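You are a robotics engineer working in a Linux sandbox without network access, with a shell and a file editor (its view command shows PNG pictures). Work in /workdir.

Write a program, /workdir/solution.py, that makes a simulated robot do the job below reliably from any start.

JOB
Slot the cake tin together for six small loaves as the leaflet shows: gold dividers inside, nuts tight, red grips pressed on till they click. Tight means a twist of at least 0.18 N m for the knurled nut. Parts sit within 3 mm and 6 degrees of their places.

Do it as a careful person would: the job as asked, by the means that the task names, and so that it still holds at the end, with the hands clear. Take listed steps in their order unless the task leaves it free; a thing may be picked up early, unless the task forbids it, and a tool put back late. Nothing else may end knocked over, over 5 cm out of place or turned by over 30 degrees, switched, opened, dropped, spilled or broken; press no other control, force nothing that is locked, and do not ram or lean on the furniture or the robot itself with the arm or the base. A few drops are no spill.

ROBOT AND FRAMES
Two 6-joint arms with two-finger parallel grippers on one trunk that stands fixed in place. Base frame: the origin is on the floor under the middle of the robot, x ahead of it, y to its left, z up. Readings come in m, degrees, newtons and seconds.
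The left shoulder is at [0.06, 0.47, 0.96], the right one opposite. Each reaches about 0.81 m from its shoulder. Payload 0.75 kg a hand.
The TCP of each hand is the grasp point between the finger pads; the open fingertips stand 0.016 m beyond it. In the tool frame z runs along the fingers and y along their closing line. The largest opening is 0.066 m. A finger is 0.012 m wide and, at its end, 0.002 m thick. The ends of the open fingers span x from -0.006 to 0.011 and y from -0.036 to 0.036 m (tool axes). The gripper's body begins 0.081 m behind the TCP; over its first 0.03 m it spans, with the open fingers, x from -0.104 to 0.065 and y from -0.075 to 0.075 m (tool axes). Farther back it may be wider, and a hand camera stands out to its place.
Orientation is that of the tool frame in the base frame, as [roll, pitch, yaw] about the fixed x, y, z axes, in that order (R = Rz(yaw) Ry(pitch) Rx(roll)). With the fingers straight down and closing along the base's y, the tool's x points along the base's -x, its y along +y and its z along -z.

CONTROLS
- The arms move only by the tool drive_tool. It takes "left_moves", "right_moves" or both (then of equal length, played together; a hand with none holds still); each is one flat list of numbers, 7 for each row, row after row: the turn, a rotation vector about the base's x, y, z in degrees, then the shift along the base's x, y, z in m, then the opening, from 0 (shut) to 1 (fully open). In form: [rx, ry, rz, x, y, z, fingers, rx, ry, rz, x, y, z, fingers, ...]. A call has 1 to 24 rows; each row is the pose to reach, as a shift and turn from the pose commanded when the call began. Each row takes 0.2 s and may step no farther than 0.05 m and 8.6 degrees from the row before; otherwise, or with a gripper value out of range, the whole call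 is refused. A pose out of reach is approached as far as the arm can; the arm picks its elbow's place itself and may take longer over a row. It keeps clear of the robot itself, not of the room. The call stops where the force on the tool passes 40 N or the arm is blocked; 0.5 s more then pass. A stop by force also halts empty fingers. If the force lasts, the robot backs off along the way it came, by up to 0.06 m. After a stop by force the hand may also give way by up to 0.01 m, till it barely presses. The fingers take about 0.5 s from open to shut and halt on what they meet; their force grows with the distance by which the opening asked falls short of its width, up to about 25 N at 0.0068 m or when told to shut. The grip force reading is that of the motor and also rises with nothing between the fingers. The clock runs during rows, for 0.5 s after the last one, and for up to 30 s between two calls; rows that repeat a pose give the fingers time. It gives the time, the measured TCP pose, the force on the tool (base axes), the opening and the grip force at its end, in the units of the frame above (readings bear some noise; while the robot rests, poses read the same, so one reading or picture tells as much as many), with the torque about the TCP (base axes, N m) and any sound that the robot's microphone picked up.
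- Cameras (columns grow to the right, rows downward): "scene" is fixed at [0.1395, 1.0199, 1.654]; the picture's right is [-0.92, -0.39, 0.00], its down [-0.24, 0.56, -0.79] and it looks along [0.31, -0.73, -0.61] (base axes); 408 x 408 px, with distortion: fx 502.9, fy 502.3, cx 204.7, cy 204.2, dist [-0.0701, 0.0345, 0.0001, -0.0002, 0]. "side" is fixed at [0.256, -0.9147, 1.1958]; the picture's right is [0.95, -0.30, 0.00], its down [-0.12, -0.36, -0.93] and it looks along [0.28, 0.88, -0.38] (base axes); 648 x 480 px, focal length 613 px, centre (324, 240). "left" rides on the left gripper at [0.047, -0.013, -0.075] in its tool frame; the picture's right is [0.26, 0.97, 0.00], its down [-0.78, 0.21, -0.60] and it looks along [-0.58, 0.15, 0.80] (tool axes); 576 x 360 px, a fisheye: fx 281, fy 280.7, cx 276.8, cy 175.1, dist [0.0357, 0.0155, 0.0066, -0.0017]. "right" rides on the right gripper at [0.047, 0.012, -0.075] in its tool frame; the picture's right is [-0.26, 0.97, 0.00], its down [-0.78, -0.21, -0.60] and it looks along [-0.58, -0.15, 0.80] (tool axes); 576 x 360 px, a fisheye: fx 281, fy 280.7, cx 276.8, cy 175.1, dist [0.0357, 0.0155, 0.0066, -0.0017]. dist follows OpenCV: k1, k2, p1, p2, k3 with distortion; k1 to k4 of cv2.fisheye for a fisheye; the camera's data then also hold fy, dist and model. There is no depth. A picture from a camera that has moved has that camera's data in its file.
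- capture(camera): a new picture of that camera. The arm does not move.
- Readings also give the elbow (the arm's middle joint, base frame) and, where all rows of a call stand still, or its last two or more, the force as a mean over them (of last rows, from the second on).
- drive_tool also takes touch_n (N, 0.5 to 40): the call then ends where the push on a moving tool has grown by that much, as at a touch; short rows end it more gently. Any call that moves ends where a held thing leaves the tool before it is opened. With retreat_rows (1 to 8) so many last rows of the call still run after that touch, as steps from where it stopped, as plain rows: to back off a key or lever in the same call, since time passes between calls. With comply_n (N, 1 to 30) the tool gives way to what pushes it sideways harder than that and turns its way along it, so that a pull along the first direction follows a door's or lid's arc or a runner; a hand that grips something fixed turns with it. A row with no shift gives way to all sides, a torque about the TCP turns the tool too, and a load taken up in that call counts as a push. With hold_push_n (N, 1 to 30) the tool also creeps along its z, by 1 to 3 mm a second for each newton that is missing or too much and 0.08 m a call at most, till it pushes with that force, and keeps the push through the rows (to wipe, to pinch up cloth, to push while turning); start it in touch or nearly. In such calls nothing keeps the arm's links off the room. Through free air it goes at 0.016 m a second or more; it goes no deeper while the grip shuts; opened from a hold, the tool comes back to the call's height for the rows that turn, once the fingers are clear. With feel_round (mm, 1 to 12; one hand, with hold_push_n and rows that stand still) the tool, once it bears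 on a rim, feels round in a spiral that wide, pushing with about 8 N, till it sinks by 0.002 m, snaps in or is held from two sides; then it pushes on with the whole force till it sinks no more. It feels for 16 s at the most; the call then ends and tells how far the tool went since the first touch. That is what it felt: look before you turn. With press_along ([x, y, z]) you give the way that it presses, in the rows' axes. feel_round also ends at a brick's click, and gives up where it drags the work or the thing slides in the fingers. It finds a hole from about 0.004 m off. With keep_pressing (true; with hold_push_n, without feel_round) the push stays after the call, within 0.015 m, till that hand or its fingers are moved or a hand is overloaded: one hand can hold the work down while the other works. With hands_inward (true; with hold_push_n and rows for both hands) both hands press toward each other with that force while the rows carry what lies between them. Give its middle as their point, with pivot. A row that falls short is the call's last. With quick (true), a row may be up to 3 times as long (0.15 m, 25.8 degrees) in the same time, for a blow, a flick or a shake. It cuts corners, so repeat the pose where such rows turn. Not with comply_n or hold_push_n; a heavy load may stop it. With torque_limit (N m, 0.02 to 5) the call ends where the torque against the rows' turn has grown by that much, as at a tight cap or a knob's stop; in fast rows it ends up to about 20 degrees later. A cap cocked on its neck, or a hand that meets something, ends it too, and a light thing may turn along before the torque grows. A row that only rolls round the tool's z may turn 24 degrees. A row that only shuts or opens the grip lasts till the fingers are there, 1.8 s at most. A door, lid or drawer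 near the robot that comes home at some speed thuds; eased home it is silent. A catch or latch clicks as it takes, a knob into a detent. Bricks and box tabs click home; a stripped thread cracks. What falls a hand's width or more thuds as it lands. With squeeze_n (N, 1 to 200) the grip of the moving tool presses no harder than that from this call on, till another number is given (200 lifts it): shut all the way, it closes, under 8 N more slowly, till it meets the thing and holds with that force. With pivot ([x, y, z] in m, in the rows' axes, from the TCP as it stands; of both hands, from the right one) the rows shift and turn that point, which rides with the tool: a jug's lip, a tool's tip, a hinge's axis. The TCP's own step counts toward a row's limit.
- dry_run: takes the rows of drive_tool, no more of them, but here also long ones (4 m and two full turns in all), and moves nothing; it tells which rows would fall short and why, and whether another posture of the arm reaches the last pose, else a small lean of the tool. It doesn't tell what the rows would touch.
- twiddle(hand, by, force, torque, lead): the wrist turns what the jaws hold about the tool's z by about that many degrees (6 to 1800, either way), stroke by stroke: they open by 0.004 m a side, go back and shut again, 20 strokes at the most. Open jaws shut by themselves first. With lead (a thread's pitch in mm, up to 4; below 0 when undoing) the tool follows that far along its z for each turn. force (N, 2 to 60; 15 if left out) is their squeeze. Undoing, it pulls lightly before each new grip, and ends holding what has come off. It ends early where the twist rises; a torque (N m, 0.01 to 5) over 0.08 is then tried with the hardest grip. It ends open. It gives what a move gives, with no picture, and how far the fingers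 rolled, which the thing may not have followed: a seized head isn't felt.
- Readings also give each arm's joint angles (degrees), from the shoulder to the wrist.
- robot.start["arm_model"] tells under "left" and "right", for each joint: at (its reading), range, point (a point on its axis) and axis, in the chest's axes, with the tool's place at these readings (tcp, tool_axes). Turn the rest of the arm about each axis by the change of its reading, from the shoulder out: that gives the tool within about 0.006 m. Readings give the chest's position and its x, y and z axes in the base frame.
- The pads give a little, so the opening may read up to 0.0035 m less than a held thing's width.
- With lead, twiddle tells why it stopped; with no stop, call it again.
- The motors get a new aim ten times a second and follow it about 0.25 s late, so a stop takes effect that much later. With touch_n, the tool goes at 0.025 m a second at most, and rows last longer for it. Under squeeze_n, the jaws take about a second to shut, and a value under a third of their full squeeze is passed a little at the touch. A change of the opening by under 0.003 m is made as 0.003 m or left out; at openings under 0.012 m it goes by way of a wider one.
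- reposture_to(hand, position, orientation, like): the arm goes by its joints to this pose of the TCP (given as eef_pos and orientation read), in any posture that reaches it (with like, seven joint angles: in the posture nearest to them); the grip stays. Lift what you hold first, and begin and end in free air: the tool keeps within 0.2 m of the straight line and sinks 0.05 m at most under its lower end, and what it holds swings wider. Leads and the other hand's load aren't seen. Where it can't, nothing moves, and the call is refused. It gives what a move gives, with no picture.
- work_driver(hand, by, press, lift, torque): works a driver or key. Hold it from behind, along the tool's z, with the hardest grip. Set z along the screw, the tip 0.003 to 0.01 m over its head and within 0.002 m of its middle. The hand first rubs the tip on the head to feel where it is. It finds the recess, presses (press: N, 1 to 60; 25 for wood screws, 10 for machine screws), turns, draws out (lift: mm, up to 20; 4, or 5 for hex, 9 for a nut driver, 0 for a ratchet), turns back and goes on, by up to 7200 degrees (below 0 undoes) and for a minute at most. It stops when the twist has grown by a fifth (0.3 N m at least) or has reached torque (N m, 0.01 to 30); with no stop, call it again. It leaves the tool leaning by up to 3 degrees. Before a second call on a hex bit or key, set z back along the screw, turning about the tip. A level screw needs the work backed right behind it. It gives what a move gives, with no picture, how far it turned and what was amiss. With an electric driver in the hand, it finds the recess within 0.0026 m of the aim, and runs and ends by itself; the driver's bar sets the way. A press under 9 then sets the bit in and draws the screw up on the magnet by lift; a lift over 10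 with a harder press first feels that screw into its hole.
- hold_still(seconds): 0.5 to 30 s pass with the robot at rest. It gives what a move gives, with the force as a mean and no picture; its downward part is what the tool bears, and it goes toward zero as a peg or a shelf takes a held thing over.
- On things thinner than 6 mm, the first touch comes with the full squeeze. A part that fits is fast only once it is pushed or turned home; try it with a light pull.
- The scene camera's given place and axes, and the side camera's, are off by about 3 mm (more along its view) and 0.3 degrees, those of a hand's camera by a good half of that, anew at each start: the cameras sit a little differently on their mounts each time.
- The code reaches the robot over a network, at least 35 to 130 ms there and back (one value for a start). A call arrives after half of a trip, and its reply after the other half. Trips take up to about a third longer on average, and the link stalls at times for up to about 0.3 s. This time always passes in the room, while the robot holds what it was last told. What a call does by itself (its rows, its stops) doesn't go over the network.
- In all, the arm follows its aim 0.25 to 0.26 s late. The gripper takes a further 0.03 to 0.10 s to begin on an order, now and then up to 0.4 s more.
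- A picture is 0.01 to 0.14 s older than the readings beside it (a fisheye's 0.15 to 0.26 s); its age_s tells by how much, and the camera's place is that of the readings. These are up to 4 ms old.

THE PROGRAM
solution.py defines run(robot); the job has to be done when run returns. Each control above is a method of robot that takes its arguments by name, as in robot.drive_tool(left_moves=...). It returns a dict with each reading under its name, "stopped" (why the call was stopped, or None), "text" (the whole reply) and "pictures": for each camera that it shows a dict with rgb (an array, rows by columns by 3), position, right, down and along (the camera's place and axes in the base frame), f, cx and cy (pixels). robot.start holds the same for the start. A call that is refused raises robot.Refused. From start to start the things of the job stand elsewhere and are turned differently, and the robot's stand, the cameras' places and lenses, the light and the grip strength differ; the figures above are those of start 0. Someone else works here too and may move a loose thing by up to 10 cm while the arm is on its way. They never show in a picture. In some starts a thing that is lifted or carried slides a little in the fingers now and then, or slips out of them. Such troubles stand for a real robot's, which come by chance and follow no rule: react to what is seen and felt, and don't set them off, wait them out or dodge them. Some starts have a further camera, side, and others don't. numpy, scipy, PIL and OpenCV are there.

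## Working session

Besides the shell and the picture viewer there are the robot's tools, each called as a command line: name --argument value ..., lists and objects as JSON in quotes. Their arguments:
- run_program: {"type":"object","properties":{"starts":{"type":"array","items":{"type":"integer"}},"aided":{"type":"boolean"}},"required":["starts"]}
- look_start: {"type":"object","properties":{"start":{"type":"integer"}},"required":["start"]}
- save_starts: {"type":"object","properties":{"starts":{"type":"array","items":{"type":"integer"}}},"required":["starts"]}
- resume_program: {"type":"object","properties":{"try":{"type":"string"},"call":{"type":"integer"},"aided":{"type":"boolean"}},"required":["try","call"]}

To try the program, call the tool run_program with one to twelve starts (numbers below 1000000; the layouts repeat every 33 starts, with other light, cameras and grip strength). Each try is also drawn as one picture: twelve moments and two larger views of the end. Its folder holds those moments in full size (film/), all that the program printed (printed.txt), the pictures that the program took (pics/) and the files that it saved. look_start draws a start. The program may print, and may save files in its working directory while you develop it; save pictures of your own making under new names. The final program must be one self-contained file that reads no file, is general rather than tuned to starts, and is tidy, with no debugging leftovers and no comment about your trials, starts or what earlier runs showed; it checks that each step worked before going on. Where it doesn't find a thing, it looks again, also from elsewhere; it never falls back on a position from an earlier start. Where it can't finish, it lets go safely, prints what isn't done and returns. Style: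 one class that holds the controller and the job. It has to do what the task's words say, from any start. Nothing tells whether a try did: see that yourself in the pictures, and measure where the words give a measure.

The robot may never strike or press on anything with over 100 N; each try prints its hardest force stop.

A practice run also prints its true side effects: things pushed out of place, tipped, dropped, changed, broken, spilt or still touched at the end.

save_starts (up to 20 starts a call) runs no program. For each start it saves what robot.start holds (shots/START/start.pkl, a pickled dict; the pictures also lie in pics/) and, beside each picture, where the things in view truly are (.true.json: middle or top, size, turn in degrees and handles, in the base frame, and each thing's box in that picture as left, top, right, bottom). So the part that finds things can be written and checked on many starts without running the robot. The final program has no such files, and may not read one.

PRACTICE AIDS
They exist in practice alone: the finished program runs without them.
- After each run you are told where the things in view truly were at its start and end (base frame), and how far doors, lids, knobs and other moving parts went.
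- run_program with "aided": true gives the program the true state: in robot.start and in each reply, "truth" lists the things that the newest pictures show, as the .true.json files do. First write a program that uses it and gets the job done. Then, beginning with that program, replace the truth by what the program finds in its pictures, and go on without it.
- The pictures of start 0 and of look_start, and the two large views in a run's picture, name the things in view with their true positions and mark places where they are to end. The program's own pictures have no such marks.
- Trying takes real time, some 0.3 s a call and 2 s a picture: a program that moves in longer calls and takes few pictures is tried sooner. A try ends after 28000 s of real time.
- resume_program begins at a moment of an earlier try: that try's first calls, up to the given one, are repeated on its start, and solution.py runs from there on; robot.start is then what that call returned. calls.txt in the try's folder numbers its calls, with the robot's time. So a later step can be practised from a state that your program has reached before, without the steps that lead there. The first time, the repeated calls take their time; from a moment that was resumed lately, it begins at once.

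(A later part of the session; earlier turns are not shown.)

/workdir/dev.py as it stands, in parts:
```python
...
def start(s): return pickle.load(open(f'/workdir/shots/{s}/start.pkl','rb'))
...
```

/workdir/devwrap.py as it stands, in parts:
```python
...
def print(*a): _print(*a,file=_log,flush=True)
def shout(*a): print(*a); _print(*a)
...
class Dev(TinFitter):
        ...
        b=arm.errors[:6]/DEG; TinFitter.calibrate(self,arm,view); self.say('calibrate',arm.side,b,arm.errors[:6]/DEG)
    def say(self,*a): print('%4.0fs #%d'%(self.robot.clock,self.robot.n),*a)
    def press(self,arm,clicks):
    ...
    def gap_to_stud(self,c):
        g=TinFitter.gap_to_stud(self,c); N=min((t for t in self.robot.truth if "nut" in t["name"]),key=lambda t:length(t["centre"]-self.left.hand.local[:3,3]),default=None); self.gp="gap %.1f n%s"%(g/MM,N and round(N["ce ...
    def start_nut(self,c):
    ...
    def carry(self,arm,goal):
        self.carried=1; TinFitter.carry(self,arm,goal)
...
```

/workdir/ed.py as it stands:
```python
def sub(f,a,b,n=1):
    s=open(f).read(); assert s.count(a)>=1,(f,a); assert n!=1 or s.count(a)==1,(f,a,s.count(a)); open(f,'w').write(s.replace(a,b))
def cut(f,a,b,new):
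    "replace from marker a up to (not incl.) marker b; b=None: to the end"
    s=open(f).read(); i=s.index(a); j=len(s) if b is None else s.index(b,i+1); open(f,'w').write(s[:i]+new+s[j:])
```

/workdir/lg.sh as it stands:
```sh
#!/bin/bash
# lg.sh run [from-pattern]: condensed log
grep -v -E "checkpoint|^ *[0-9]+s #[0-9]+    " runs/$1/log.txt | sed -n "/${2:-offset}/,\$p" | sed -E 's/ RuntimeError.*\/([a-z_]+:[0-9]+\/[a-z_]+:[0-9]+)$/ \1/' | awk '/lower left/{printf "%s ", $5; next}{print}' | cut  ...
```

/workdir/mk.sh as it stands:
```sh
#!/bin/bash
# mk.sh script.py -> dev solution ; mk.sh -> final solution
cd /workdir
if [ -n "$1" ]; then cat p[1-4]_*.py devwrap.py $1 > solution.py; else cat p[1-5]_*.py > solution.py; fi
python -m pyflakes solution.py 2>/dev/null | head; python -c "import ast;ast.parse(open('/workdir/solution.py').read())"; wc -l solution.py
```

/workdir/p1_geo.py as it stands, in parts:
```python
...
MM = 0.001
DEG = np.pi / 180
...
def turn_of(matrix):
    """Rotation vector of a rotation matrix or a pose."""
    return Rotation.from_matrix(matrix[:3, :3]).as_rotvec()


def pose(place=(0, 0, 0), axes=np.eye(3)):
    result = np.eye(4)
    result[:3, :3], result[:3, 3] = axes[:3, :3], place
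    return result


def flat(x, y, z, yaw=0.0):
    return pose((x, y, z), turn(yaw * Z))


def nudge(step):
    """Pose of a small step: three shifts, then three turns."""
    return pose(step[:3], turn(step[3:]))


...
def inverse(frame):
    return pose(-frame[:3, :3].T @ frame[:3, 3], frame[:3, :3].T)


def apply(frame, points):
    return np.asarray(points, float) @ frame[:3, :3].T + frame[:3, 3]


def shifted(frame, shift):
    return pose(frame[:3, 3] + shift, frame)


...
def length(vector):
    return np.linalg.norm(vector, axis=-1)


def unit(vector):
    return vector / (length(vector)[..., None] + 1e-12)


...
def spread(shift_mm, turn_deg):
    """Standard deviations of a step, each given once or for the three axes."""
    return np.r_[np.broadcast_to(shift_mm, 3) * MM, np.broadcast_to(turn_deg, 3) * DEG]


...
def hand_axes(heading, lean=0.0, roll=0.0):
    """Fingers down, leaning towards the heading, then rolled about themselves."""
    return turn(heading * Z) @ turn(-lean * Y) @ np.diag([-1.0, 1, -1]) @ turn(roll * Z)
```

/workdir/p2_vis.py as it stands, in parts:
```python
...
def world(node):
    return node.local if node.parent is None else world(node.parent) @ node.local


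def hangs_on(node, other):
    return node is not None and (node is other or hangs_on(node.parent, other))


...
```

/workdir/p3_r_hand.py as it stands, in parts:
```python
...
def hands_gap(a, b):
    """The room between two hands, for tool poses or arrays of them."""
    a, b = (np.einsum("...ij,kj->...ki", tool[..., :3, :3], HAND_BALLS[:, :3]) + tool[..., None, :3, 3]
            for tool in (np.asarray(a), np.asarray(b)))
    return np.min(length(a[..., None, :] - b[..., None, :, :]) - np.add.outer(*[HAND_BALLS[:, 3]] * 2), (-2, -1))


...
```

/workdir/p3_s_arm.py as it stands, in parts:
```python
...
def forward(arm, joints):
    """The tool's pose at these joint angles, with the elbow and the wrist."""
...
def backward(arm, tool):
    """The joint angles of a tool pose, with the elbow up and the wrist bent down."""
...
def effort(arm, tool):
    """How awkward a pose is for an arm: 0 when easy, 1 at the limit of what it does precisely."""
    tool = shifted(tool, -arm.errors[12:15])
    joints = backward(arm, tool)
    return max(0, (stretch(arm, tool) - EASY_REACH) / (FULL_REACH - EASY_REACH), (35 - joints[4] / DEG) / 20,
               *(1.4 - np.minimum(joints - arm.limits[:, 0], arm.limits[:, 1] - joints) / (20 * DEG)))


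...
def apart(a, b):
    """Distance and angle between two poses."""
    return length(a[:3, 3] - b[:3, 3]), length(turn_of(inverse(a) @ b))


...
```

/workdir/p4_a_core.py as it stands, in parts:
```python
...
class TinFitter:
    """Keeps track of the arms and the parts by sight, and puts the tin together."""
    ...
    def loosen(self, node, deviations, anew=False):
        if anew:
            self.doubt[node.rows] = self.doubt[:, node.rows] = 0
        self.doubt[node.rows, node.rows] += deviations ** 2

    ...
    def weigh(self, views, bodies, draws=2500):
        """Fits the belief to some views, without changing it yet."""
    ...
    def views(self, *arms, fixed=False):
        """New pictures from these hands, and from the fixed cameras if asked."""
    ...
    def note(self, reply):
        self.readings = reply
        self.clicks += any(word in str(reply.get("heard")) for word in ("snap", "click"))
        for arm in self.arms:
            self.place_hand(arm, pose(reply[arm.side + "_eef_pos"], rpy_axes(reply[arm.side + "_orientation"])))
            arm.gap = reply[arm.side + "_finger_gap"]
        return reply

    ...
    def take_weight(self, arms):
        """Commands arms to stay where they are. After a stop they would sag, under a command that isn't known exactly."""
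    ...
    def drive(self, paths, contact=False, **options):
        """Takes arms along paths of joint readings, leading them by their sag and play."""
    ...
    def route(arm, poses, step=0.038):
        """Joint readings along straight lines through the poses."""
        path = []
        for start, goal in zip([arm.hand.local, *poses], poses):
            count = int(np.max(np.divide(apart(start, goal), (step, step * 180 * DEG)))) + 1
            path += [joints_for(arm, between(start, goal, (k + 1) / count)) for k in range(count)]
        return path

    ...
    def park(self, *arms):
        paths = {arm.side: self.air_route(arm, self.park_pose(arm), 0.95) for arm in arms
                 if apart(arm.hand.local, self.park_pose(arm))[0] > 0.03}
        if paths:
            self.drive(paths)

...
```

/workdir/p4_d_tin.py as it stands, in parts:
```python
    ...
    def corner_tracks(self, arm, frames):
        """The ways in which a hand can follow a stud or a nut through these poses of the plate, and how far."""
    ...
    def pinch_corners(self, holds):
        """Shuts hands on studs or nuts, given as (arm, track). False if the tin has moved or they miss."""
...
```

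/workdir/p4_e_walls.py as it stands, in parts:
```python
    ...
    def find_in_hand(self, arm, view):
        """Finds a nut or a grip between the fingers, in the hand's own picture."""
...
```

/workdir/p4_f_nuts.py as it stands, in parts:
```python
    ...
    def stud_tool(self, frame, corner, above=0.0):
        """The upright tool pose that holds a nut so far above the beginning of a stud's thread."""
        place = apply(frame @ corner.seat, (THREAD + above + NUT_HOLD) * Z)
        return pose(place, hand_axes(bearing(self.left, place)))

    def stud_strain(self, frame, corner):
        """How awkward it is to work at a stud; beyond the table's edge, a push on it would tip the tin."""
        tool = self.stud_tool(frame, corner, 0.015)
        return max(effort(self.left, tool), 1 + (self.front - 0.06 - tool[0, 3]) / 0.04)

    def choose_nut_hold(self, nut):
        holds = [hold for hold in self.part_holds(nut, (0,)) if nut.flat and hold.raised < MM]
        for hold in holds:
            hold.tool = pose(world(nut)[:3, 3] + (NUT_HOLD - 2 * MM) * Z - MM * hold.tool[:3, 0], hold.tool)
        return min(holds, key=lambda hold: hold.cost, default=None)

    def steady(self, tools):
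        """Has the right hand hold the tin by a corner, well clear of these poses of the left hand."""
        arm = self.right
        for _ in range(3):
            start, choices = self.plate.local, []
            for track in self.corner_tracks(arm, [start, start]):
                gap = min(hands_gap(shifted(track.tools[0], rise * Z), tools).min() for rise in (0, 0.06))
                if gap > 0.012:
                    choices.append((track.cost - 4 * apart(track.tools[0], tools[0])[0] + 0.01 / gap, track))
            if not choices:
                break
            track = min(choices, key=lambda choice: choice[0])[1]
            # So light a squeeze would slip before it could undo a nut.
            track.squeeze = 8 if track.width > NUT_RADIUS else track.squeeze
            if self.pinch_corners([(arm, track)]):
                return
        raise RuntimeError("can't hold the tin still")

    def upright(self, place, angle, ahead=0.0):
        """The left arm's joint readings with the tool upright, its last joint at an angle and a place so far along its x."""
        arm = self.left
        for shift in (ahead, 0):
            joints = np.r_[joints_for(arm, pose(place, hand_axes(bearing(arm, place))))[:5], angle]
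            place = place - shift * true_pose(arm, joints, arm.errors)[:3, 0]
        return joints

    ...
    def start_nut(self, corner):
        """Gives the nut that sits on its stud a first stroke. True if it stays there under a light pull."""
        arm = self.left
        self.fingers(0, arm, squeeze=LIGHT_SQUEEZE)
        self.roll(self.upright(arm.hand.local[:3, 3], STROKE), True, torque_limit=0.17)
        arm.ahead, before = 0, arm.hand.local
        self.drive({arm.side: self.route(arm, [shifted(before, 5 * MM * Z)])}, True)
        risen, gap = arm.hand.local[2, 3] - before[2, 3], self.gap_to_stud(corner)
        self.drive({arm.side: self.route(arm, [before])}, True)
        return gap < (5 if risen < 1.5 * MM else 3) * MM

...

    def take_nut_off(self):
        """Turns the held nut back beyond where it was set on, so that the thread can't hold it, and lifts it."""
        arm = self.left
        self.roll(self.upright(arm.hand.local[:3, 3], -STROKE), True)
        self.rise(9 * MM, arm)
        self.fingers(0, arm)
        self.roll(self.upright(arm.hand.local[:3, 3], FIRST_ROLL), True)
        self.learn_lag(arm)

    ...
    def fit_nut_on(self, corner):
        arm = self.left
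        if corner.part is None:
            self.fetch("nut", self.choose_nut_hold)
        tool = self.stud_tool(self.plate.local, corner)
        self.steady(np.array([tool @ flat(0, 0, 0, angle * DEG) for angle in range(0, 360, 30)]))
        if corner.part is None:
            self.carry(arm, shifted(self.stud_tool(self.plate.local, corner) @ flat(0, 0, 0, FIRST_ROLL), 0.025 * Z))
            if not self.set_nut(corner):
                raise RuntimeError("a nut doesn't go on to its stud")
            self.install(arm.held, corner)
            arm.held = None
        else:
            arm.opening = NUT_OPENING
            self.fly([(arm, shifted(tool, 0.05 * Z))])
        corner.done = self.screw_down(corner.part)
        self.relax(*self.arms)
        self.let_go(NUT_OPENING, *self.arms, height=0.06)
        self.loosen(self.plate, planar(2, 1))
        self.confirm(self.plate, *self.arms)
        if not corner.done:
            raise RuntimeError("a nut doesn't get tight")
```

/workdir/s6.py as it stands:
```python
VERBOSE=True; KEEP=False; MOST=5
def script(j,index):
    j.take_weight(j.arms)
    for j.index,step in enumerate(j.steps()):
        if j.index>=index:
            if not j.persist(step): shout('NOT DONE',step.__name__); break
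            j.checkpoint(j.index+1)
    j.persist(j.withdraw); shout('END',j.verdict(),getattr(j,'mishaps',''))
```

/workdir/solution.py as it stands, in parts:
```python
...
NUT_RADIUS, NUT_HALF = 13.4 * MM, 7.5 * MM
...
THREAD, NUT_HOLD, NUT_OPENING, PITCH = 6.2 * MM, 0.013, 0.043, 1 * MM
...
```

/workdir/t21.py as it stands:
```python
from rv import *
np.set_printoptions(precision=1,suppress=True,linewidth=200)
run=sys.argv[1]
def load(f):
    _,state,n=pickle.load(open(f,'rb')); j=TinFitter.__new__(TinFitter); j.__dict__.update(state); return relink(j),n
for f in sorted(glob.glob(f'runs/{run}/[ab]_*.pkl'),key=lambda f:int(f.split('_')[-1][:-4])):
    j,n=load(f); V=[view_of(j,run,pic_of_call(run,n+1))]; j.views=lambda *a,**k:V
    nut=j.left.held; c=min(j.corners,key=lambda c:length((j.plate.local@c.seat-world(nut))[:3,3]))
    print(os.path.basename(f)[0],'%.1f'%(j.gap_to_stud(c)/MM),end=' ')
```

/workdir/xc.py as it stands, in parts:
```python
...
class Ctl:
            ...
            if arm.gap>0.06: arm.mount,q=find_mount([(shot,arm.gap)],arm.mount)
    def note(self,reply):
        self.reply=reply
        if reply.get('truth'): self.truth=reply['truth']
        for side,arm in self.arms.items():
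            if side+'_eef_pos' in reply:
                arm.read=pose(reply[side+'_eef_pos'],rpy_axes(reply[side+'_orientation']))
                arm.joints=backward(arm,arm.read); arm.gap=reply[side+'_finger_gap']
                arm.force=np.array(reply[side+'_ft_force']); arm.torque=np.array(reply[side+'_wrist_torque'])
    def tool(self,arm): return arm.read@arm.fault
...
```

```bash
cd /workdir && rm -rf bak9 && mkdir bak9 && cp p[1-5]_*.py devwrap.py bak9/ && python - <<'EOF'
from ed import *
f='p4_f_nuts.py'
cut(f,'    def stud_strain','    def choose_nut_hold','''    def steadyings(self, frame, corner):
        """The ways in which the right hand can hold the tin by a corner while the left one turns a nut."""
        tool, tracks = self.stud_tool(frame, corner), self.corner_tracks(self.right, [frame, frame])
        tools = np.array([tool @ flat(0, 0, 0, angle * DEG) for angle in range(0, 360, 30)])
        for track in tracks:
            gap = min(hands_gap(shifted(track.tools[0], rise * Z), tools).min() for rise in (0, 0.06))
            track.strain = max(effort(self.right, track.tools[0]), 1.4 - gap / 0.03)
            track.cost += 0.01 / max(gap, MM) - 4 * apart(track.tools[0], tool)[0] + 100 * max(0, track.strain - 1)
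        return tracks

    def stud_strain(self, frame, corner):
        """How awkward it is to work at a stud; beyond the table's edge, a push on it would tip the tin."""
        tool = self.stud_tool(frame, corner, 0.015)
        strain = max(effort(self.left, tool), 1 + (self.front - 0.06 - tool[0, 3]) / 0.04)
        if strain > 1:
            return strain
        return max(strain, min([1.5] + [track.strain for track in self.steadyings(frame, corner)]))

''')
cut(f,'    def steady(self, tools)','    def upright','''    def steady(self, corner):
        """Has the right hand hold the tin still for the work at a stud."""
        for _ in range(3):
            track = min(self.steadyings(self.plate.local, corner), key=lambda track: track.cost, default=None)
            if track is None or track.strain > 1.1:
                break
            # So light a squeeze would slip before it could undo a nut.
            track.squeeze = 8 if track.width > NUT_RADIUS else track.squeeze
            if self.pinch_corners([(self.right, track)]):
                return
        raise RuntimeError("can't hold the tin still")

''')
sub(f,'''        tool = self.stud_tool(self.plate.local, corner)
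        self.steady(np.array([tool @ flat(0, 0, 0, angle * DEG) for angle in range(0, 360, 30)]))
        if corner.part is None:
            self.carry(arm, shifted(self.stud_tool(self.plate.local, corner) @ flat(0, 0, 0, FIRST_ROLL), 0.025 * Z))''','''        self.steady(corner)
        tool = self.stud_tool(self.plate.local, corner)
        if corner.part is None:
            self.carry(arm, shifted(tool @ flat(0, 0, 0, FIRST_ROLL), 0.025 * Z))''')
cut(f,'        risen, gap = arm','    def take_nut_off','''        risen, (aside, above) = arm.hand.local[2, 3] - before[2, 3], self.gap_to_stud(corner)
        self.drive({arm.side: self.route(arm, [before])}, True)
        return aside < 5 * MM and (risen < 1.5 * MM or above < 4.5 * MM)

    def gap_to_stud(self, corner):
        """How far the held nut is seen from the beginning of a stud's thread: across the line of sight, and in height."""
        arm = self.left
        view = self.views(arm)[0]
        self.find_in_hand(arm, view)
        doubt, thread, place = self.doubt.copy(), apply(corner.seat, THREAD * Z), world(arm.held)[:3, 3]
        # A pull on a nut that holds may lift the tin's corner.
        self.loosen(self.plate, spread(2, 0.5))
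        result = self.weigh([view], [body for body in self.bodies if hangs_on(body, self.plate)])
        plate, self.doubt = self.plate.local @ nudge((result.gain @ result.state)[self.plate.rows]), doubt
        sight = unit(place - world(view.node)[:3, 3])
        return length(np.cross(apply(plate, thread) - place, sight)), (place - apply(self.plate.local, thread))[2]

''')
sub('devwrap.py','self.gp="gap %.1f n%s"%(g/MM,','self.gp="gap %.1f up %.1f n%s"%(g[0]/MM,g[1]/MM,')
sub('t21.py',"'%.1f'%(j.gap_to_stud(c)/MM)","np.array(j.gap_to_stud(c))/MM")
EOF
./mk.sh s6.py; python t21.py 052_start43; echo; grep -n "" runs/052_start43/log.txt | cut -c1-220 | tail -12; ./lg.sh 051_start47 | tail -40 | cut -c1-220; grep -n "^ *\(7[2-9][0-9]\) " runs/051_start47/calls.txt | head -5; head -c 600 runs/051_start47/calls.txt
```

```text
2873 solution.py
b [0.5 5.4] a [ 3.1 10.1] b [1.1 0.7] a [1.  0.1] b [1.7 6.3] a [ 5.8 11.1] b [0.7 1.3] a [3.1 1.3] b [8.2 4.3] a [11.3  8.2] b [6.6 3.1] a [10.2  7. ] b [11.2  8.4] a [15.1 15.1] b [18.4  9.9] a [20.2 10.7] b [10.5  5.8] a [9.3 7.4] 
2: 552s #459 0 0 [ 1.8 -1.4] left 8.8 | n404,155,832/t0 p782/t0 h827.7 | turned n404,155,832/t1 p782/t0 h827.3 | pulled n404,156,837/t1 p782/t0 h832.2 | undone n404,154,835/t1 p782/t0 h831.0 | up n403,155,840/t1 p782/t0 
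3: 574s #484 1.2 0 [-0.1  0.4] left 3.0 | n403,156,829/t12 p782/t0 h821.8 | turned n402,156,827/t0 p782/t0 h819.2 | pulled n399,157,827/t0 p782/t0 h819.3 | undone n401,156,828/t0 p782/t0 h819.9 | up n399,157,832/t0 p782/
4: 592s #504 0 1.2 [ 1.5 -1.1] left 8.4 | n403,157,832/t0 p782/t0 h824.4 | turned n402,157,832/t1 p782/t0 h824.2 | pulled n400,159,837/t1 p782/t0 h829.1 | undone n401,155,834/t1 p782/t0 h826.1 | up n400,155,839/t1 p782/t
5: 611s #525 -1.2 0 [ 0.7 -0.8] left 2.3 | n400,156,827/t0 p782/t0 h817.2 | turned n399,157,827/t0 p782/t0 h816.8 | pulled n396,158,827/t0 p782/t0 h818.2 | undone n399,156,828/t0 p782/t0 h818.7 | up n398,156,830/t0 p782/
6: 631s #547 0 -1.2 [ 0.6 -2.1] left 5.2 | n402,150,831/t16 p782/t0 h819.0 | turned n397,149,833/t5 p782/t0 h820.1 | pulled n396,150,837/t5 p782/t0 h823.8 | undone n397,146,838/t4 p782/t0 h824.9 | up n397,146,843/t4 p782
7: 654s #571 2.4 0 [ 0.2 -0.7] left 4.0 | n403,151,831/t10 p782/t0 h816.4 | turned n399,150,833/t7 p782/t0 h816.9 | pulled n396,151,837/t7 p782/t0 h820.6 | undone n400,149,839/t7 p782/t0 h820.0 | up n399,150,843/t7 p782/
8: 671s #589 0 2.4 [1.5 0.3] left 8.9 | n401,153,836/t6 p782/t0 h816.8 | turned n396,153,839/t8 p782/t0 h817.1 | pulled n396,153,845/t8 p782/t0 h823.8 | undone n398,154,841/t8 p782/t0 h819.3 | up n397,154,846/t8 p782/t0 
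9: 690s #611 -2.4 0 [ 1.1 -0.8] left 11.1 | n398,149,838/t7 p782/t0 h816.5 | turned n403,163,839/t7 p782/t0 h817.5 | pulled n400,165,840/t6 p782/t0 h818.2 | undone n393,151,839/t8 p782/t0 h817.1 | up n390,151,840/t8 p782
10:   [stop] 709s row 8 (left hand): the arm was blocked; the commanded pose is no
11: 711s #637 0 -2.4 [-0.8 -3.8] left 11.6 | n402,149,838/t7 p782/t0 h815.8 | turned n407,150,834/t6 p782/t0 h814.6 | pulled n408,151,835/t6 p782/t0 h816.2 | undone n399,150,832/t6 p782/t0 h813.2 | up n397,151,833/t6 p78
12:CRASH 716s RuntimeError("can't see the nut in the hand") script:2846/see_held:2740/see_held:2153
13:end calls 643 t 716.0
   look 1159 l 0.47 n0 strain 0.1 - - - - - - - - - - - - -
   look 1162 l 0.35 n0 strain 0.2 - - - - - - - - - - - - -
1746s #1162   search 43 views MISSING ['g[ 2.4 -1.9  0.4] ', 'g[ 2.9 -1.1 -0. ] ']
1746s #1162   look_again nut [279.4 153.8 747.5] lean -0 calls 88 None | old [-0.6 -1.2 -6.5] y-50.1 t33
1746s #1162  moved False [(array([349.9, 490.9, 748. ]), '[ 2.9 -1.1 -0. ] y0.0 t90')]
   look 1167 l 0.00 n0 strain 0.0 - - - - - - - - - - - - -
   look 1170 l 0.00 n0 strain 0.0 - - - - - - - - - - - - -
   look 1173 l 0.00 n0 strain 0.0 - - - - - - - - - - - - -
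   look 1176 l 0.00 n0 strain 0.0 - - - - - - - - - - - - -
   look 1179 l 0.00 n0 strain 0.0 - - - - - - - - - - - - -
   look 1182 l 0.00 n0 strain 0.0 - - - - - - - - - - - - -
   look 1185 l 0.00 n0 strain 0.0 - - - - - - - - - - - - -
   look 1188 l 0.00 n0 strain 0.0 - - - - - - - - - - - - -
   look 1191 l 0.00 n0 strain 0.0 - - - - - - - - - - - - -
   look 1194 l 0.00 n0 strain 0.0 - - - - - - - - - - - - -
   look 1197 l 0.00 n0 strain 0.0 - - - - - - - - - - - - -
   look 1200 l 0.00 n0 strain 0.0 - - - - - - - - - - - - -
   look 1203 l 0.00 n0 strain 0.0 - - - - - - - - - - - - -
   look 1206 l 0.00 n0 strain 0.0 - - - - - - - - - - - - -
   look 1217 l 0.44 n64 strain 1.9 - 72 - - - - - 14 - - - - -
   look 1219 l 0.34 n67 strain 2.5 - 66 - - - - - 15 - - - - -
   look 1221 l 0.35 n68 strain 1.0 - 69 - - - - - 12 - - - - -
1831s #1221   search 29 views MISSING ['g[ 2.4 -2.   0.4] ', 'g[ 2.9 -1.1 -0. ] ']
1831s #1221 !! fit_nut_on:2421/fetch:1825
Trouble: can't find another nut
   look 1228 l 0.39 n25 strain 1.4 - - - - - - - 49 - - - - -
1838s #1231 calibrate left [ 0.4  0.  -0.  -1.9  1.5  2. ] [ 0.4  0.  -0.  -1.9  1.5  2. ]
1838s #1231 recovered [ 1.4 -2.2  0. ] y-0.6 t0
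   [stop] 1859s row 7 (left hand): the force on the tool passed its limit at 49 
1859s #1237 !! fly:1417/drive:1378
Trouble: a move was stopped: stopped in row 7 (left hand): the force on the tool passed its limit at 49 N (the readings are from after the stop); the commanded pose is no
1859s #1237 !! Refused recover:2591/free_hands:2566/relax:1457/drive:1375/send:1314/call:2694/call:68/_answer:54
Trouble: row 1 steps farther than a row can; nothing moved
   look 1246 l 0.00 n0 strain 0.0 - - - - - - - - - - - - -
1874s #1249 calibrate left [ 0.4  0.  -0.  -1.9  1.5  2. ] [-1.8 -0.8 -0.3  3.5 -0.4 10.5]
1874s #1249 recovered [ 1.6 -1.2  0. ] y0.1 t0
   [stop] 1886s row 11 (left hand): the arm was blocked (hand on something outsi
1892s #1252 !! fly:1417/drive:1378
CRASH 1892s KeyboardInterrupt() script:2835/persist:2752/persist:2612/logged:2751/tb:2756
end calls 1252 t 1891.7
720:720 1054.7 s drive_tool
721:721 1055.7 s drive_tool
722:722 1056.5 s drive_tool
723:723 1057.7 s drive_tool
724:724 1059.1 s drive_tool
1 0.9 s reposture_to
2 1.7 s reposture_to
3 3.0 s drive_tool
4 3.3 s capture
5 3.5 s capture
6 3.7 s capture
7 3.8 s capture
8 36.3 s drive_tool
9 36.7 s capture
10 36.8 s capture
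11 37.0 s capture
12 37.1 s capture
13 39.3 s drive_tool
14 43.6 s drive_tool
15 43.9 s capture
16 50.7 s drive_tool
17 51.1 s capture
18 54.6 s drive_tool
19 56.5 s drive_tool
20 56.8 s capture
21 58.0 s drive_tool
22 58.8 s drive_tool
23 59.7 s drive_tool
24 60.6 s drive_tool
25 61.8 s drive_tool
26 63.1 s drive_tool
27 63.9 s drive_tool
28 64.8 s drive_tool
29 66.0 s drive_tool
30 67.4 s drive_tool
31 68.8 s drive
```

```bash
cd /workdir && grep -n "checkpoint 6\|close False\|move nut\|look_again" runs/051_start47/log.txt | cut -c1-200 | head -20; python - <<'EOF'
from ed import *
sub('devwrap.py','''    def say(self,*a)''','''    def note(self,reply):
        r=TinFitter.note(self,reply)
        for a in self.arms:
            q=np.array(reply[a.side+'_joint angles'])[[0,1,3,4,5,6]]*(np.array([-1,1,1,-1,1,-1]) if a.side=='left' else 1)
            bad=np.abs(q-a.joints/DEG).max()>5; far=np.abs(a.aim-a.joints).max()>12*DEG
            if (bad or far) and getattr(self,'told',0)<25: self.told=getattr(self,'told',0)+1; self.say('POSTURE',a.side,'read',q,'model',a.joints/DEG,'aim',a.aim/DEG,reply['stopped'])
        return r
    def say(self,*a)''')
EOF
./mk.sh s6.py; python - <<'EOF'
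import pickle,numpy as np
s=pickle.load(open('/workdir/shots/0/start.pkl','rb'))
print(s['arm_model']['left']['range'],s['arm_model']['right']['range'],s['arm_model']['left']['at'])
EOF
```

```text
17:== checkpoint 6 call 377 t=475
23:== checkpoint 6 call 474 t=638
24: 650s #478   look_again nut [469.9 462.6 747.5] lean -0 calls 4 [ 2.7 -1.1 -0. ] y37.0 t0 | old [ 2.9 -2.4  0.5] y37.0 t0
32:== checkpoint 6 call 585 t=833
33: 857s #600  close False [('l', '0.0', array([ 1.4, -1.7,  9.4])), ('r', '24.9', array([ 1. , -1.5,  0.4]))]
39:== checkpoint 6 call 727 t=1062
40:1062s #727 move nut [281.2 154.3 753.7] [ 1.2 -0.7 -0.3] y-50.1 t33
41:1079s #737  close False [('l', '41.0', array([-11.1,  -1.1,  35. ]))]
43:1083s #741 move nut [281.3 154.8 752.9] [ 1.3 -0.2 -1.1] y-50.1 t33
44:1094s #750  close False [('l', '41.0', array([-2.2,  0.6, 15.4]))]
46:1098s #754 move nut [280.9 155.  754.2] [0.9 0.  0.2] y-50.1 t33
47:1108s #763  close False [('l', '41.0', array([-34.9,   8.1,  29.6]))]
49:1113s #767 move nut [281.2 154.9 752.5] [ 1.2 -0.1 -1.5] y-50.1 t33
51:1142s #777   look_again nut [281.2 154.9 752.5] lean 24 calls 10 [ 1.5 -0.1  0.3] y-50.1 t33 | old [ 1.2 -0.1 -1.5] y-50.1 t33
53:1169s #785   look_again nut [281.5 154.9 754.3] lean 40 calls 8 [ 2.  -0.6 -1.8] y-50.2 t33 | old [ 1.5 -0.1  0.3] y-50.1 t33
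54:1200s #799  close False [('l', '41.0', array([-261.7,  187.5,  127.2]))]
80:1310s #891   look_again nut [281.1 154.6 753.8] lean 32 calls 90 None | old [ 1.1 -0.4 -0.2] y-50.1 t33
90:1394s #938 move nut [281.6 154.1 752.4] [ 1.6 -0.9 -1.6] y-50.2 t33
92:1412s #948   look_again nut [281.6 154.1 752.4] lean 24 calls 10 [ 2.4 -0.1 -1.8] y-50.2 t33 | old [ 1.6 -0.9 -1.6] y-50.2 t33
94:1425s #953   look_again nut [282.4 154.9 752.2] lean 24 calls 5 [ 2.3 -0.2  0.2] y-50.1 t33 | old [ 2.4 -0.1 -1.8] y-50.2 t33
2880 solution.py
[[-175.0, 175.0], [-104.0, 70.0], [0.0, 0.0], [2.0, 178.0], [-175.0, 175.0], [-105.0, 126.0], [-175.0, 175.0]] [[-175.0, 175.0], [-104.0, 70.0], [0.0, 0.0], [2.0, 178.0], [-175.0, 175.0], [-105.0, 126.0], [-175.0, 175.0]] [38.58, -0.88, 0.0, 85.95, 0.14, 95.81, 38.45]
```

resume_program --try "051_start47" --call 727 --aided true

```text
start 47: the program ran to its end; ended at 1364 s after 156 calls; force stops 2, the hardest at 50 N; side effects: none; picture: runs/053_start47/film.png
truly, at the start (base frame, m): tin floor plate middle [0.455, -0.038, 0.782], turned -86.0 degrees; side wall middle [0.465, 0.28, 0.783], turned -90.0 degrees; side wall middle [0.575, 0.28, 0.783], turned -90.0 degrees; middle divider middle [0.52, 0.28, 0.783], turned -90.0 degrees; end wall middle [0.447, -0.232, 0.783], turned 1.0 degrees; end wall middle [0.449, -0.352, 0.783], turned 1.0 degrees; cross divider middle [0.448, -0.292, 0.783], turned 1.0 degrees; cross divider middle [0.451, -0.412, 0.783], turned 1.0 degrees; knurled nut middle [0.412, 0.393, 0.755], turned 3.0 degrees; knurled nut middle [0.467, 0.465, 0.747], turned 143.0 degrees; knurled nut middle [0.301, 0.215, 0.755], turned 176.0 degrees; knurled nut middle [0.28, 0.155, 0.754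], turned 50.0 degrees; tin grip middle [0.347, 0.492, 0.748], turned 87.0 degrees; tin grip middle [0.393, 0.225, 0.759], turned -90.0 degrees; small wall stand middle [0.445, 0.28, 0.754], turned -90.0 degrees; large wall stand middle [0.449, -0.322, 0.754], turned -89.0 degrees
truly, at the end (base frame, m): tin floor plate middle [0.458, -0.154, 0.782], turned 100.0 degrees; side wall middle [0.547, -0.138, 0.779], turned 100.0 degrees; side wall middle [0.37, -0.171, 0.779], turned 100.0 degrees; middle divider middle [0.459, -0.155, 0.779], turned 100.0 degrees; end wall middle [0.443, -0.067, 0.779], turned -170.0 degrees; end wall middle [0.475, -0.244, 0.779], turned -170.0 degrees; cross divider middle [0.453, -0.126, 0.779], turned -170.0 degrees; cross divider middle [0.464, -0.185, 0.779], turned -170.0 degrees; knurled nut middle [0.573, -0.233, 0.821], turned -179.0 degrees; knurled nut middle [0.379, -0.268, 0.821], turned -17.0 degrees; knurled nut middle [0.538, -0.039, 0.821], turned -142.0 degrees; knurled nut middle [0.28, 0.155, 0.754], turned 50.0 degrees; tin grip middle [0.347, 0.492, 0.748], turned 87.0 degrees; tin grip middle [0.393, 0.225, 0.759], turned -90.0 degrees; large wall stand middle [0.496, -0.426, 0.754], turned -75.0 degrees
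CRASH 1364s KeyboardInterrupt() script:2878/persist:2795/persist:2644/recover:2802/tb:2799
```

```bash
cd /workdir; cut -c1-260 runs/053_start47/log.txt | head -60
```

```text
1063s #729 move nut [281.2 154.3 753.7] [ 1.2 -0.7 -0.3] y-50.1 t33
1081s #739 POSTURE left read [ -74.6   20.7  124.9   57.3   37.3 -121.5] model [ -74.6   20.7  125.    57.5   37.3 -121.7] aim [ -61.7   33.3  120.4   70.    25.2 -126.8] None
1081s #739  close False [('l', '41.0', array([-11.2,  -1. ,  34.7]))]
1082s #740 POSTURE left read [ -74.6   20.7  124.9   57.3   37.3 -121.5] model [ -74.6   20.7  124.9   57.4   37.3 -121.6] aim [ -61.7   33.3  120.4   70.    25.2 -126.8] None
1084s #741 POSTURE left read [ -76.    11.5  119.2   50.5   49.6 -109.6] model [ -76.1   11.5  119.3   50.6   49.6 -109.8] aim [ -63.8   20.5  119.1   58.    34.7 -112.7] None
1085s #742 POSTURE left read [ -80.3   13.1  127.1   47.1   42.1 -117.3] model [ -80.4   13.1  127.2   47.2   42.1 -117.5] aim [ -66.8   25.8  126.1   59.6   27.1 -122.2] None
1085s #743  moved False [(array([280.5, 154.9, 754.1]), '[ 0.5 -0.1  0.1] y-50.2 t33')]
1085s #743 move nut [280.5 154.9 754.1] [ 0.5 -0.1  0.1] y-50.2 t33
1088s #744 POSTURE left read [ -78.7   15.1  127.4   50.5   40.8 -118.5] model [ -78.8   15.1  127.4   50.6   40.8 -118.7] aim [ -65.3   27.9  125.2   63.1   26.8 -123.5] None
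1090s #746 POSTURE left read [ -75.    18.8  127.5   54.    35.8 -120. ] model [ -74.9   18.7  127.5   54.    35.8 -120.1] aim [ -58.9   35.6  121.6   71.7   21.1 -127.1] None
1091s #747 POSTURE left read [ -75.    18.8  127.5   54.    35.8 -120. ] model [ -74.9   18.8  127.5   54.    35.8 -120.1] aim [ -56.7   39.2  118.8   76.2   20.7 -129.1] None
1092s #748 POSTURE left read [ -75.    18.8  127.5   54.    35.8 -120. ] model [ -74.9   18.8  127.5   54.    35.8 -120.1] aim [ -54.5   42.8  116.1   80.7   20.2 -131. ] None
1092s #749 POSTURE left read [ -74.9   18.8  127.5   54.    35.8 -120. ] model [ -74.9   18.8  127.5   54.1   35.8 -120.1] aim [ -52.3   46.3  113.3   85.2   19.8 -133. ] None
1093s #750 POSTURE left read [ -74.9   18.8  127.5   54.    35.8 -120. ] model [ -74.9   18.8  127.5   54.1   35.8 -120.1] aim [ -50.1   49.9  110.6   89.7   19.3 -134.9] None
1094s #751 POSTURE left read [ -74.9   18.8  127.5   54.    35.8 -120. ] model [ -75.    18.8  127.5   53.9   35.9 -120.1] aim [ -47.9   53.4  107.8   94.2   18.9 -136.9] None
1095s #752 POSTURE left read [ -74.9   18.9  127.5   54.    35.8 -120. ] model [ -75.    18.9  127.5   54.    35.9 -120.1] aim [ -45.6   57.2  105.2   99.    18.2 -139.3] None
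1095s #752  close False [('l', '41.0', array([-25.1,   9.6,  34.4]))]
1096s #753 POSTURE left read [ -74.9   18.9  127.5   54.    35.8 -120. ] model [ -75.    18.8  127.5   54.    35.8 -120. ] aim [ -45.6   57.2  105.2   99.    18.2 -139.3] None
1098s #754 POSTURE left read [ -75.5   10.7  116.7   51.2   53.2 -108.3] model [ -75.5   10.6  116.8   51.2   53.2 -108.3] aim [ -48.2   42.1  106.4   83.4   27.2 -123.5] None
1099s #755 POSTURE left read [ -82.8   11.2  126.3   39.    43.9 -114.1] model [ -82.9   11.2  126.2   39.    44.  -114.2] aim [ -51.6   48.5  115.1   85.1   16.4 -134.5] None
1099s #756  moved False [(array([280.2, 154.7, 754.1]), '[ 0.2 -0.3  0.1] y-50.2 t33')]
1099s #756 move nut [280.2 154.7 754.1] [ 0.2 -0.3  0.1] y-50.2 t33
1103s #757 POSTURE left read [ -79.9   10.8  130.8   41.2   39.4 -111.1] model [ -79.9   10.9  130.8   41.2   39.3 -111.2] aim [ -48.    52.   115.1   95.5   14.5 -138.4] None
1108s #759 POSTURE left read [ -70.4   13.3  131.5   47.1   33.7 -109.7] model [ -70.4   13.2  131.5   47.    33.7 -109.8] aim [ -40.6   55.5  108.4   91.7   13.2 -128.3] None
1111s #761 POSTURE left read [ -69.2   17.1  124.9   52.1   36.7 -111.8] model [ -69.2   17.   125.    52.3   36.7 -112. ] aim [ -42.5   57.   101.6   84.8   17.  -122.2] None
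1117s #763 POSTURE left read [-45.5   3.8 110.7  27.4  62.5 -18. ] model [-45.5   3.7 110.8  27.4  62.6 -18.1] aim [-27.2  43.1  91.   36.   41.6 -12.8] None
1123s #765 POSTURE left read [-44.4   8.3 110.1  11.9  56.5 -13.6] model [-44.4   8.2 110.1  11.9  56.4 -13.6] aim [-27.2  50.2  83.4  14.2  43.4   1.4] None
1129s #767 POSTURE left read [-45.8  -2.2 113.2   3.4  66.8  -6.3] model [-45.8  -2.3 113.2   3.4  66.8  -6.4] aim [-26.9  37.4  97.2   5.6  45.9  12. ] None
1129s #768   search 3 views  ['g[ 2.9 -1.  -0.1] ', 'n[1.7 0.3 0.2] ', 'g[ 1.6 -0.5  0.4] ']
1129s #768   look_again nut [281.5 154.5 752.1] lean 24 calls 8 [1.7 0.3 0.2] y-50.1 t33 | old [ 1.5 -0.5 -1.9] y-50.1 t33
1138s #769 POSTURE left read [ -93.9   19.7  109.5   33.6   64.5 -100.2] model [ -94.    19.7  109.5   33.6   64.5 -100.2] aim [ -66.9   57.4  110.7   63.6   27.3 -115.5] None
1139s #770 POSTURE left read [ -93.2   18.4  112.2   32.4   61.6 -100.2] model [ -93.2   18.3  112.2   32.3   61.7 -100.3] aim [ -50.5   62.8  124.5   96.7    6.  -147.1] None
1141s #771 POSTURE left read [-96.5   3.1 123.5  -5.   68.3 -95.9] model [-96.5   3.1 123.5  -4.9  68.4 -95.9] aim [ -36.3   68.3  136.4  129.4  -12.  -178.2] None
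1144s #772 POSTURE left read [-101.6  -13.6  137.5  -45.5   87.1  -67.7] model [-101.7  -13.7  137.5  -45.4   87.1  -67.8] aim [ -19.4   86.6  137.9  193.9  -35.6 -212.8] None
1181s #785  close False [('l', '41.0', array([-52.9, 189.7, 140.3]))]
   look 789 l 0.00 n0 strain 0.0 - - - - - - - - - - - - -
1215s #807   search 9 views  ['n[ 2.5 -0.9 -0.1] ', 'g[ 3.5 -0.8  0.1] ', 'g[ 2.1 -1.2  0.5] ']
1215s #807   look_again nut [281.7 155.3 754.2] lean 40 calls 20 [ 2.5 -0.9 -0.1] y-50.2 t33 | old [1.7 0.3 0.2] y-50.1 t33
1215s #807  moved False [(array([395.1, 223.8, 759.5]), '[ 2.1 -1.2  0.5] y1.4 t0')]
1215s #807 move nut [282.5 154.1 753.9] [ 2.5 -0.9 -0.1] y-50.2 t33
   [stop] 1225s row 18 (left hand): the force on the tool passed its limit at 50
1225s #808 !! RuntimeError nuts:2685/fit_all:2682/fit_nut_on:2847/fit_nut_on:2454/fetch:1830/move_part:2839/move_part:1803/take:1754/look_again:2833/look_again:1743/fly:2810/fly:1418/drive:1379
Trouble: a move was stopped: stopped in row 18 (left hand): the force on the tool passed its limit at 50 N (the readings are from after the stop); the commanded pose is now the measured one
1225s #808 !! Refused recover:2624/free_hands:2599/relax:1458/drive:1376/send:1315/call:2727/call:68/_answer:54
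Trouble: row 1 steps farther than a row can; nothing moved
   [stop] 1236s row 8 (left hand): the force on the tool passed its limit at 46 
1236s #815 !! RuntimeError recover:2633/fly:2810/fly:1418/drive:1379
Trouble: a move was stopped: stopped in row 8 (left hand): the force on the tool passed its limit at 46 N (the readings are from after the stop); the commanded pose is now the measured one
1236s #815 !! Refused recover:2624/free_hands:2599/relax:1458/drive:1376/send:1315/call:2727/call:68/_answer:54
Trouble: row 1 steps farther than a row can; nothing moved
   look 822 l 0.29 n268 strain 4.0 - 37 11 - - 82 64 14 16 - 9 - 2
1245s #825 calibrate left [ 0.5 -0.4  0.2 -2.   1.4  2.1] [ 0.3 -0.4  0.2 -1.9  1.4  1.9]
1245s #825 recovered [ 0.  -0.7  0. ] y0.1 t0
== checkpoint 6 call 826 t=1257
1310s #849  close False [('l', '0.0', array([-51.6, 126. ,  36.7])), ('r', '16.4', array([-23.5,  -5. , -20.2]))]
1362s #876  close False [('l', '24.0', array([-22.6, 140.4, 290.5])), ('r', '44.4', array([ -3.2, -18.9,  43.8]))]
1364s #877 !! Refused nuts:2685/fit_all:2682/present:1964/turn_tin:2837/turn_tin:1909/pinch_corners:1934/let_go:1484/rise:1440/go:1433/drive:1376/send:1315/call:2727/call:68/_answer:54
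Trouble: row 1 steps farther than a row can; nothing moved
1364s #877 !! Refused recover:2624/free_hands:2599/relax:1458/drive:1376/send:1315/call:2727/call:68/_answer:54
CRASH 1364s KeyboardInterrupt() script:2878/persist:2795/persist:2644/recover:2802/tb:2799
```

```bash
cd /workdir && cat > s8.py <<'EOF'
VERBOSE=0; KEEP=False; MOST=0
def script(j,index):
    j.take_weight(j.arms); arm=j.left
    j.park(j.right); j.park(j.left)
    def dry(arm,tool):
        start=forward(arm,arm.aim)[0]
        row=[float(v) for v in (*turn_of(tool@inverse(start))/DEG,*(tool-start)[:3,3],1)]
        return j.robot.dry_run(**{arm.side+'_moves':row})
    r=dry(arm,forward(arm,DEG*np.array([-61.7,33.3,120.4,70,25.2,-126.8]))[0]); print(r)
    r=dry(arm,forward(arm,DEG*np.array([-74.9,18.8,127.5,54,35.8,-120]))[0]); print(r)
    r=dry(arm,forward(arm,DEG*np.array([-76,22,127.5,54,35.8,-120]))[0]); print(r)
    for x,y,h,l in [(0.28,0.155,h,l) for h in (-90,-45,0,45,90) for l in (0,24,40)]+[(x,y,0,l) for x in (0.2,0.24,0.28) for y in (0.3,0.4,0.5) for l in (0,30)]:
        tool=pose((x,y,0.76),hand_axes(h*DEG,l*DEG)); q=backward(arm,tool); _,e,w=forward(arm,q)
        print(x,y,h,l,'eff %.1f'%effort(arm,tool),q/DEG,'wrist',w*1000,'elbow',e*1000,dry(arm,tool)['text'][:300])
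    shout('END')
EOF
./mk.sh s8.py
```

```text
2887 solution.py
```

run_program --starts '[47]'

```text
start 47: the program ran to its end; ended at 11 s after 40 calls; force stops 0; side effects: none; picture: runs/054_start47/film.png
truly, at the start (base frame, m): tin floor plate middle [0.455, -0.038, 0.782], turned -86.0 degrees; side wall middle [0.465, 0.28, 0.783], turned -90.0 degrees; side wall middle [0.575, 0.28, 0.783], turned -90.0 degrees; middle divider middle [0.52, 0.28, 0.783], turned -90.0 degrees; end wall middle [0.447, -0.232, 0.783], turned 1.0 degrees; end wall middle [0.449, -0.352, 0.783], turned 1.0 degrees; cross divider middle [0.448, -0.292, 0.783], turned 1.0 degrees; cross divider middle [0.451, -0.412, 0.783], turned 1.0 degrees; knurled nut middle [0.412, 0.393, 0.755], turned 3.0 degrees; knurled nut middle [0.467, 0.465, 0.747], turned 143.0 degrees; knurled nut middle [0.301, 0.215, 0.755], turned 176.0 degrees; knurled nut middle [0.28, 0.155, 0.754], turned 50.0 degrees; tin grip middle [0.347, 0.492, 0.748], turned 87.0 degrees; tin grip middle [0.393, 0.225, 0.759], turned -90.0 degrees; small wall stand middle [0.445, 0.28, 0.754], turned -90.0 degrees; large wall stand middle [0.449, -0.322, 0.754], turned -89.0 degrees
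truly, at the end (base frame, m): tin floor plate middle [0.455, -0.038, 0.782], turned -86.0 degrees; side wall middle [0.465, 0.28, 0.783], turned -90.0 degrees; side wall middle [0.575, 0.28, 0.783], turned -90.0 degrees; middle divider middle [0.52, 0.28, 0.783], turned -90.0 degrees; end wall middle [0.447, -0.232, 0.783], turned 1.0 degrees; end wall middle [0.449, -0.352, 0.783], turned 1.0 degrees; cross divider middle [0.448, -0.292, 0.783], turned 1.0 degrees; cross divider middle [0.451, -0.412, 0.783], turned 1.0 degrees; knurled nut middle [0.412, 0.393, 0.755], turned 3.0 degrees; knurled nut middle [0.467, 0.465, 0.747], turned 143.0 degrees; knurled nut middle [0.301, 0.215, 0.755], turned 176.0 degrees; knurled nut middle [0.28, 0.155, 0.754], turned 50.0 degrees; tin grip middle [0.347, 0.492, 0.748], turned 87.0 degrees; tin grip middle [0.393, 0.225, 0.759], turned -90.0 degrees; large wall stand middle [0.449, -0.322, 0.754], turned -89.0 degrees; small wall stand middle [0.445, 0.28, 0.754], turned -90.0 degrees
END
```

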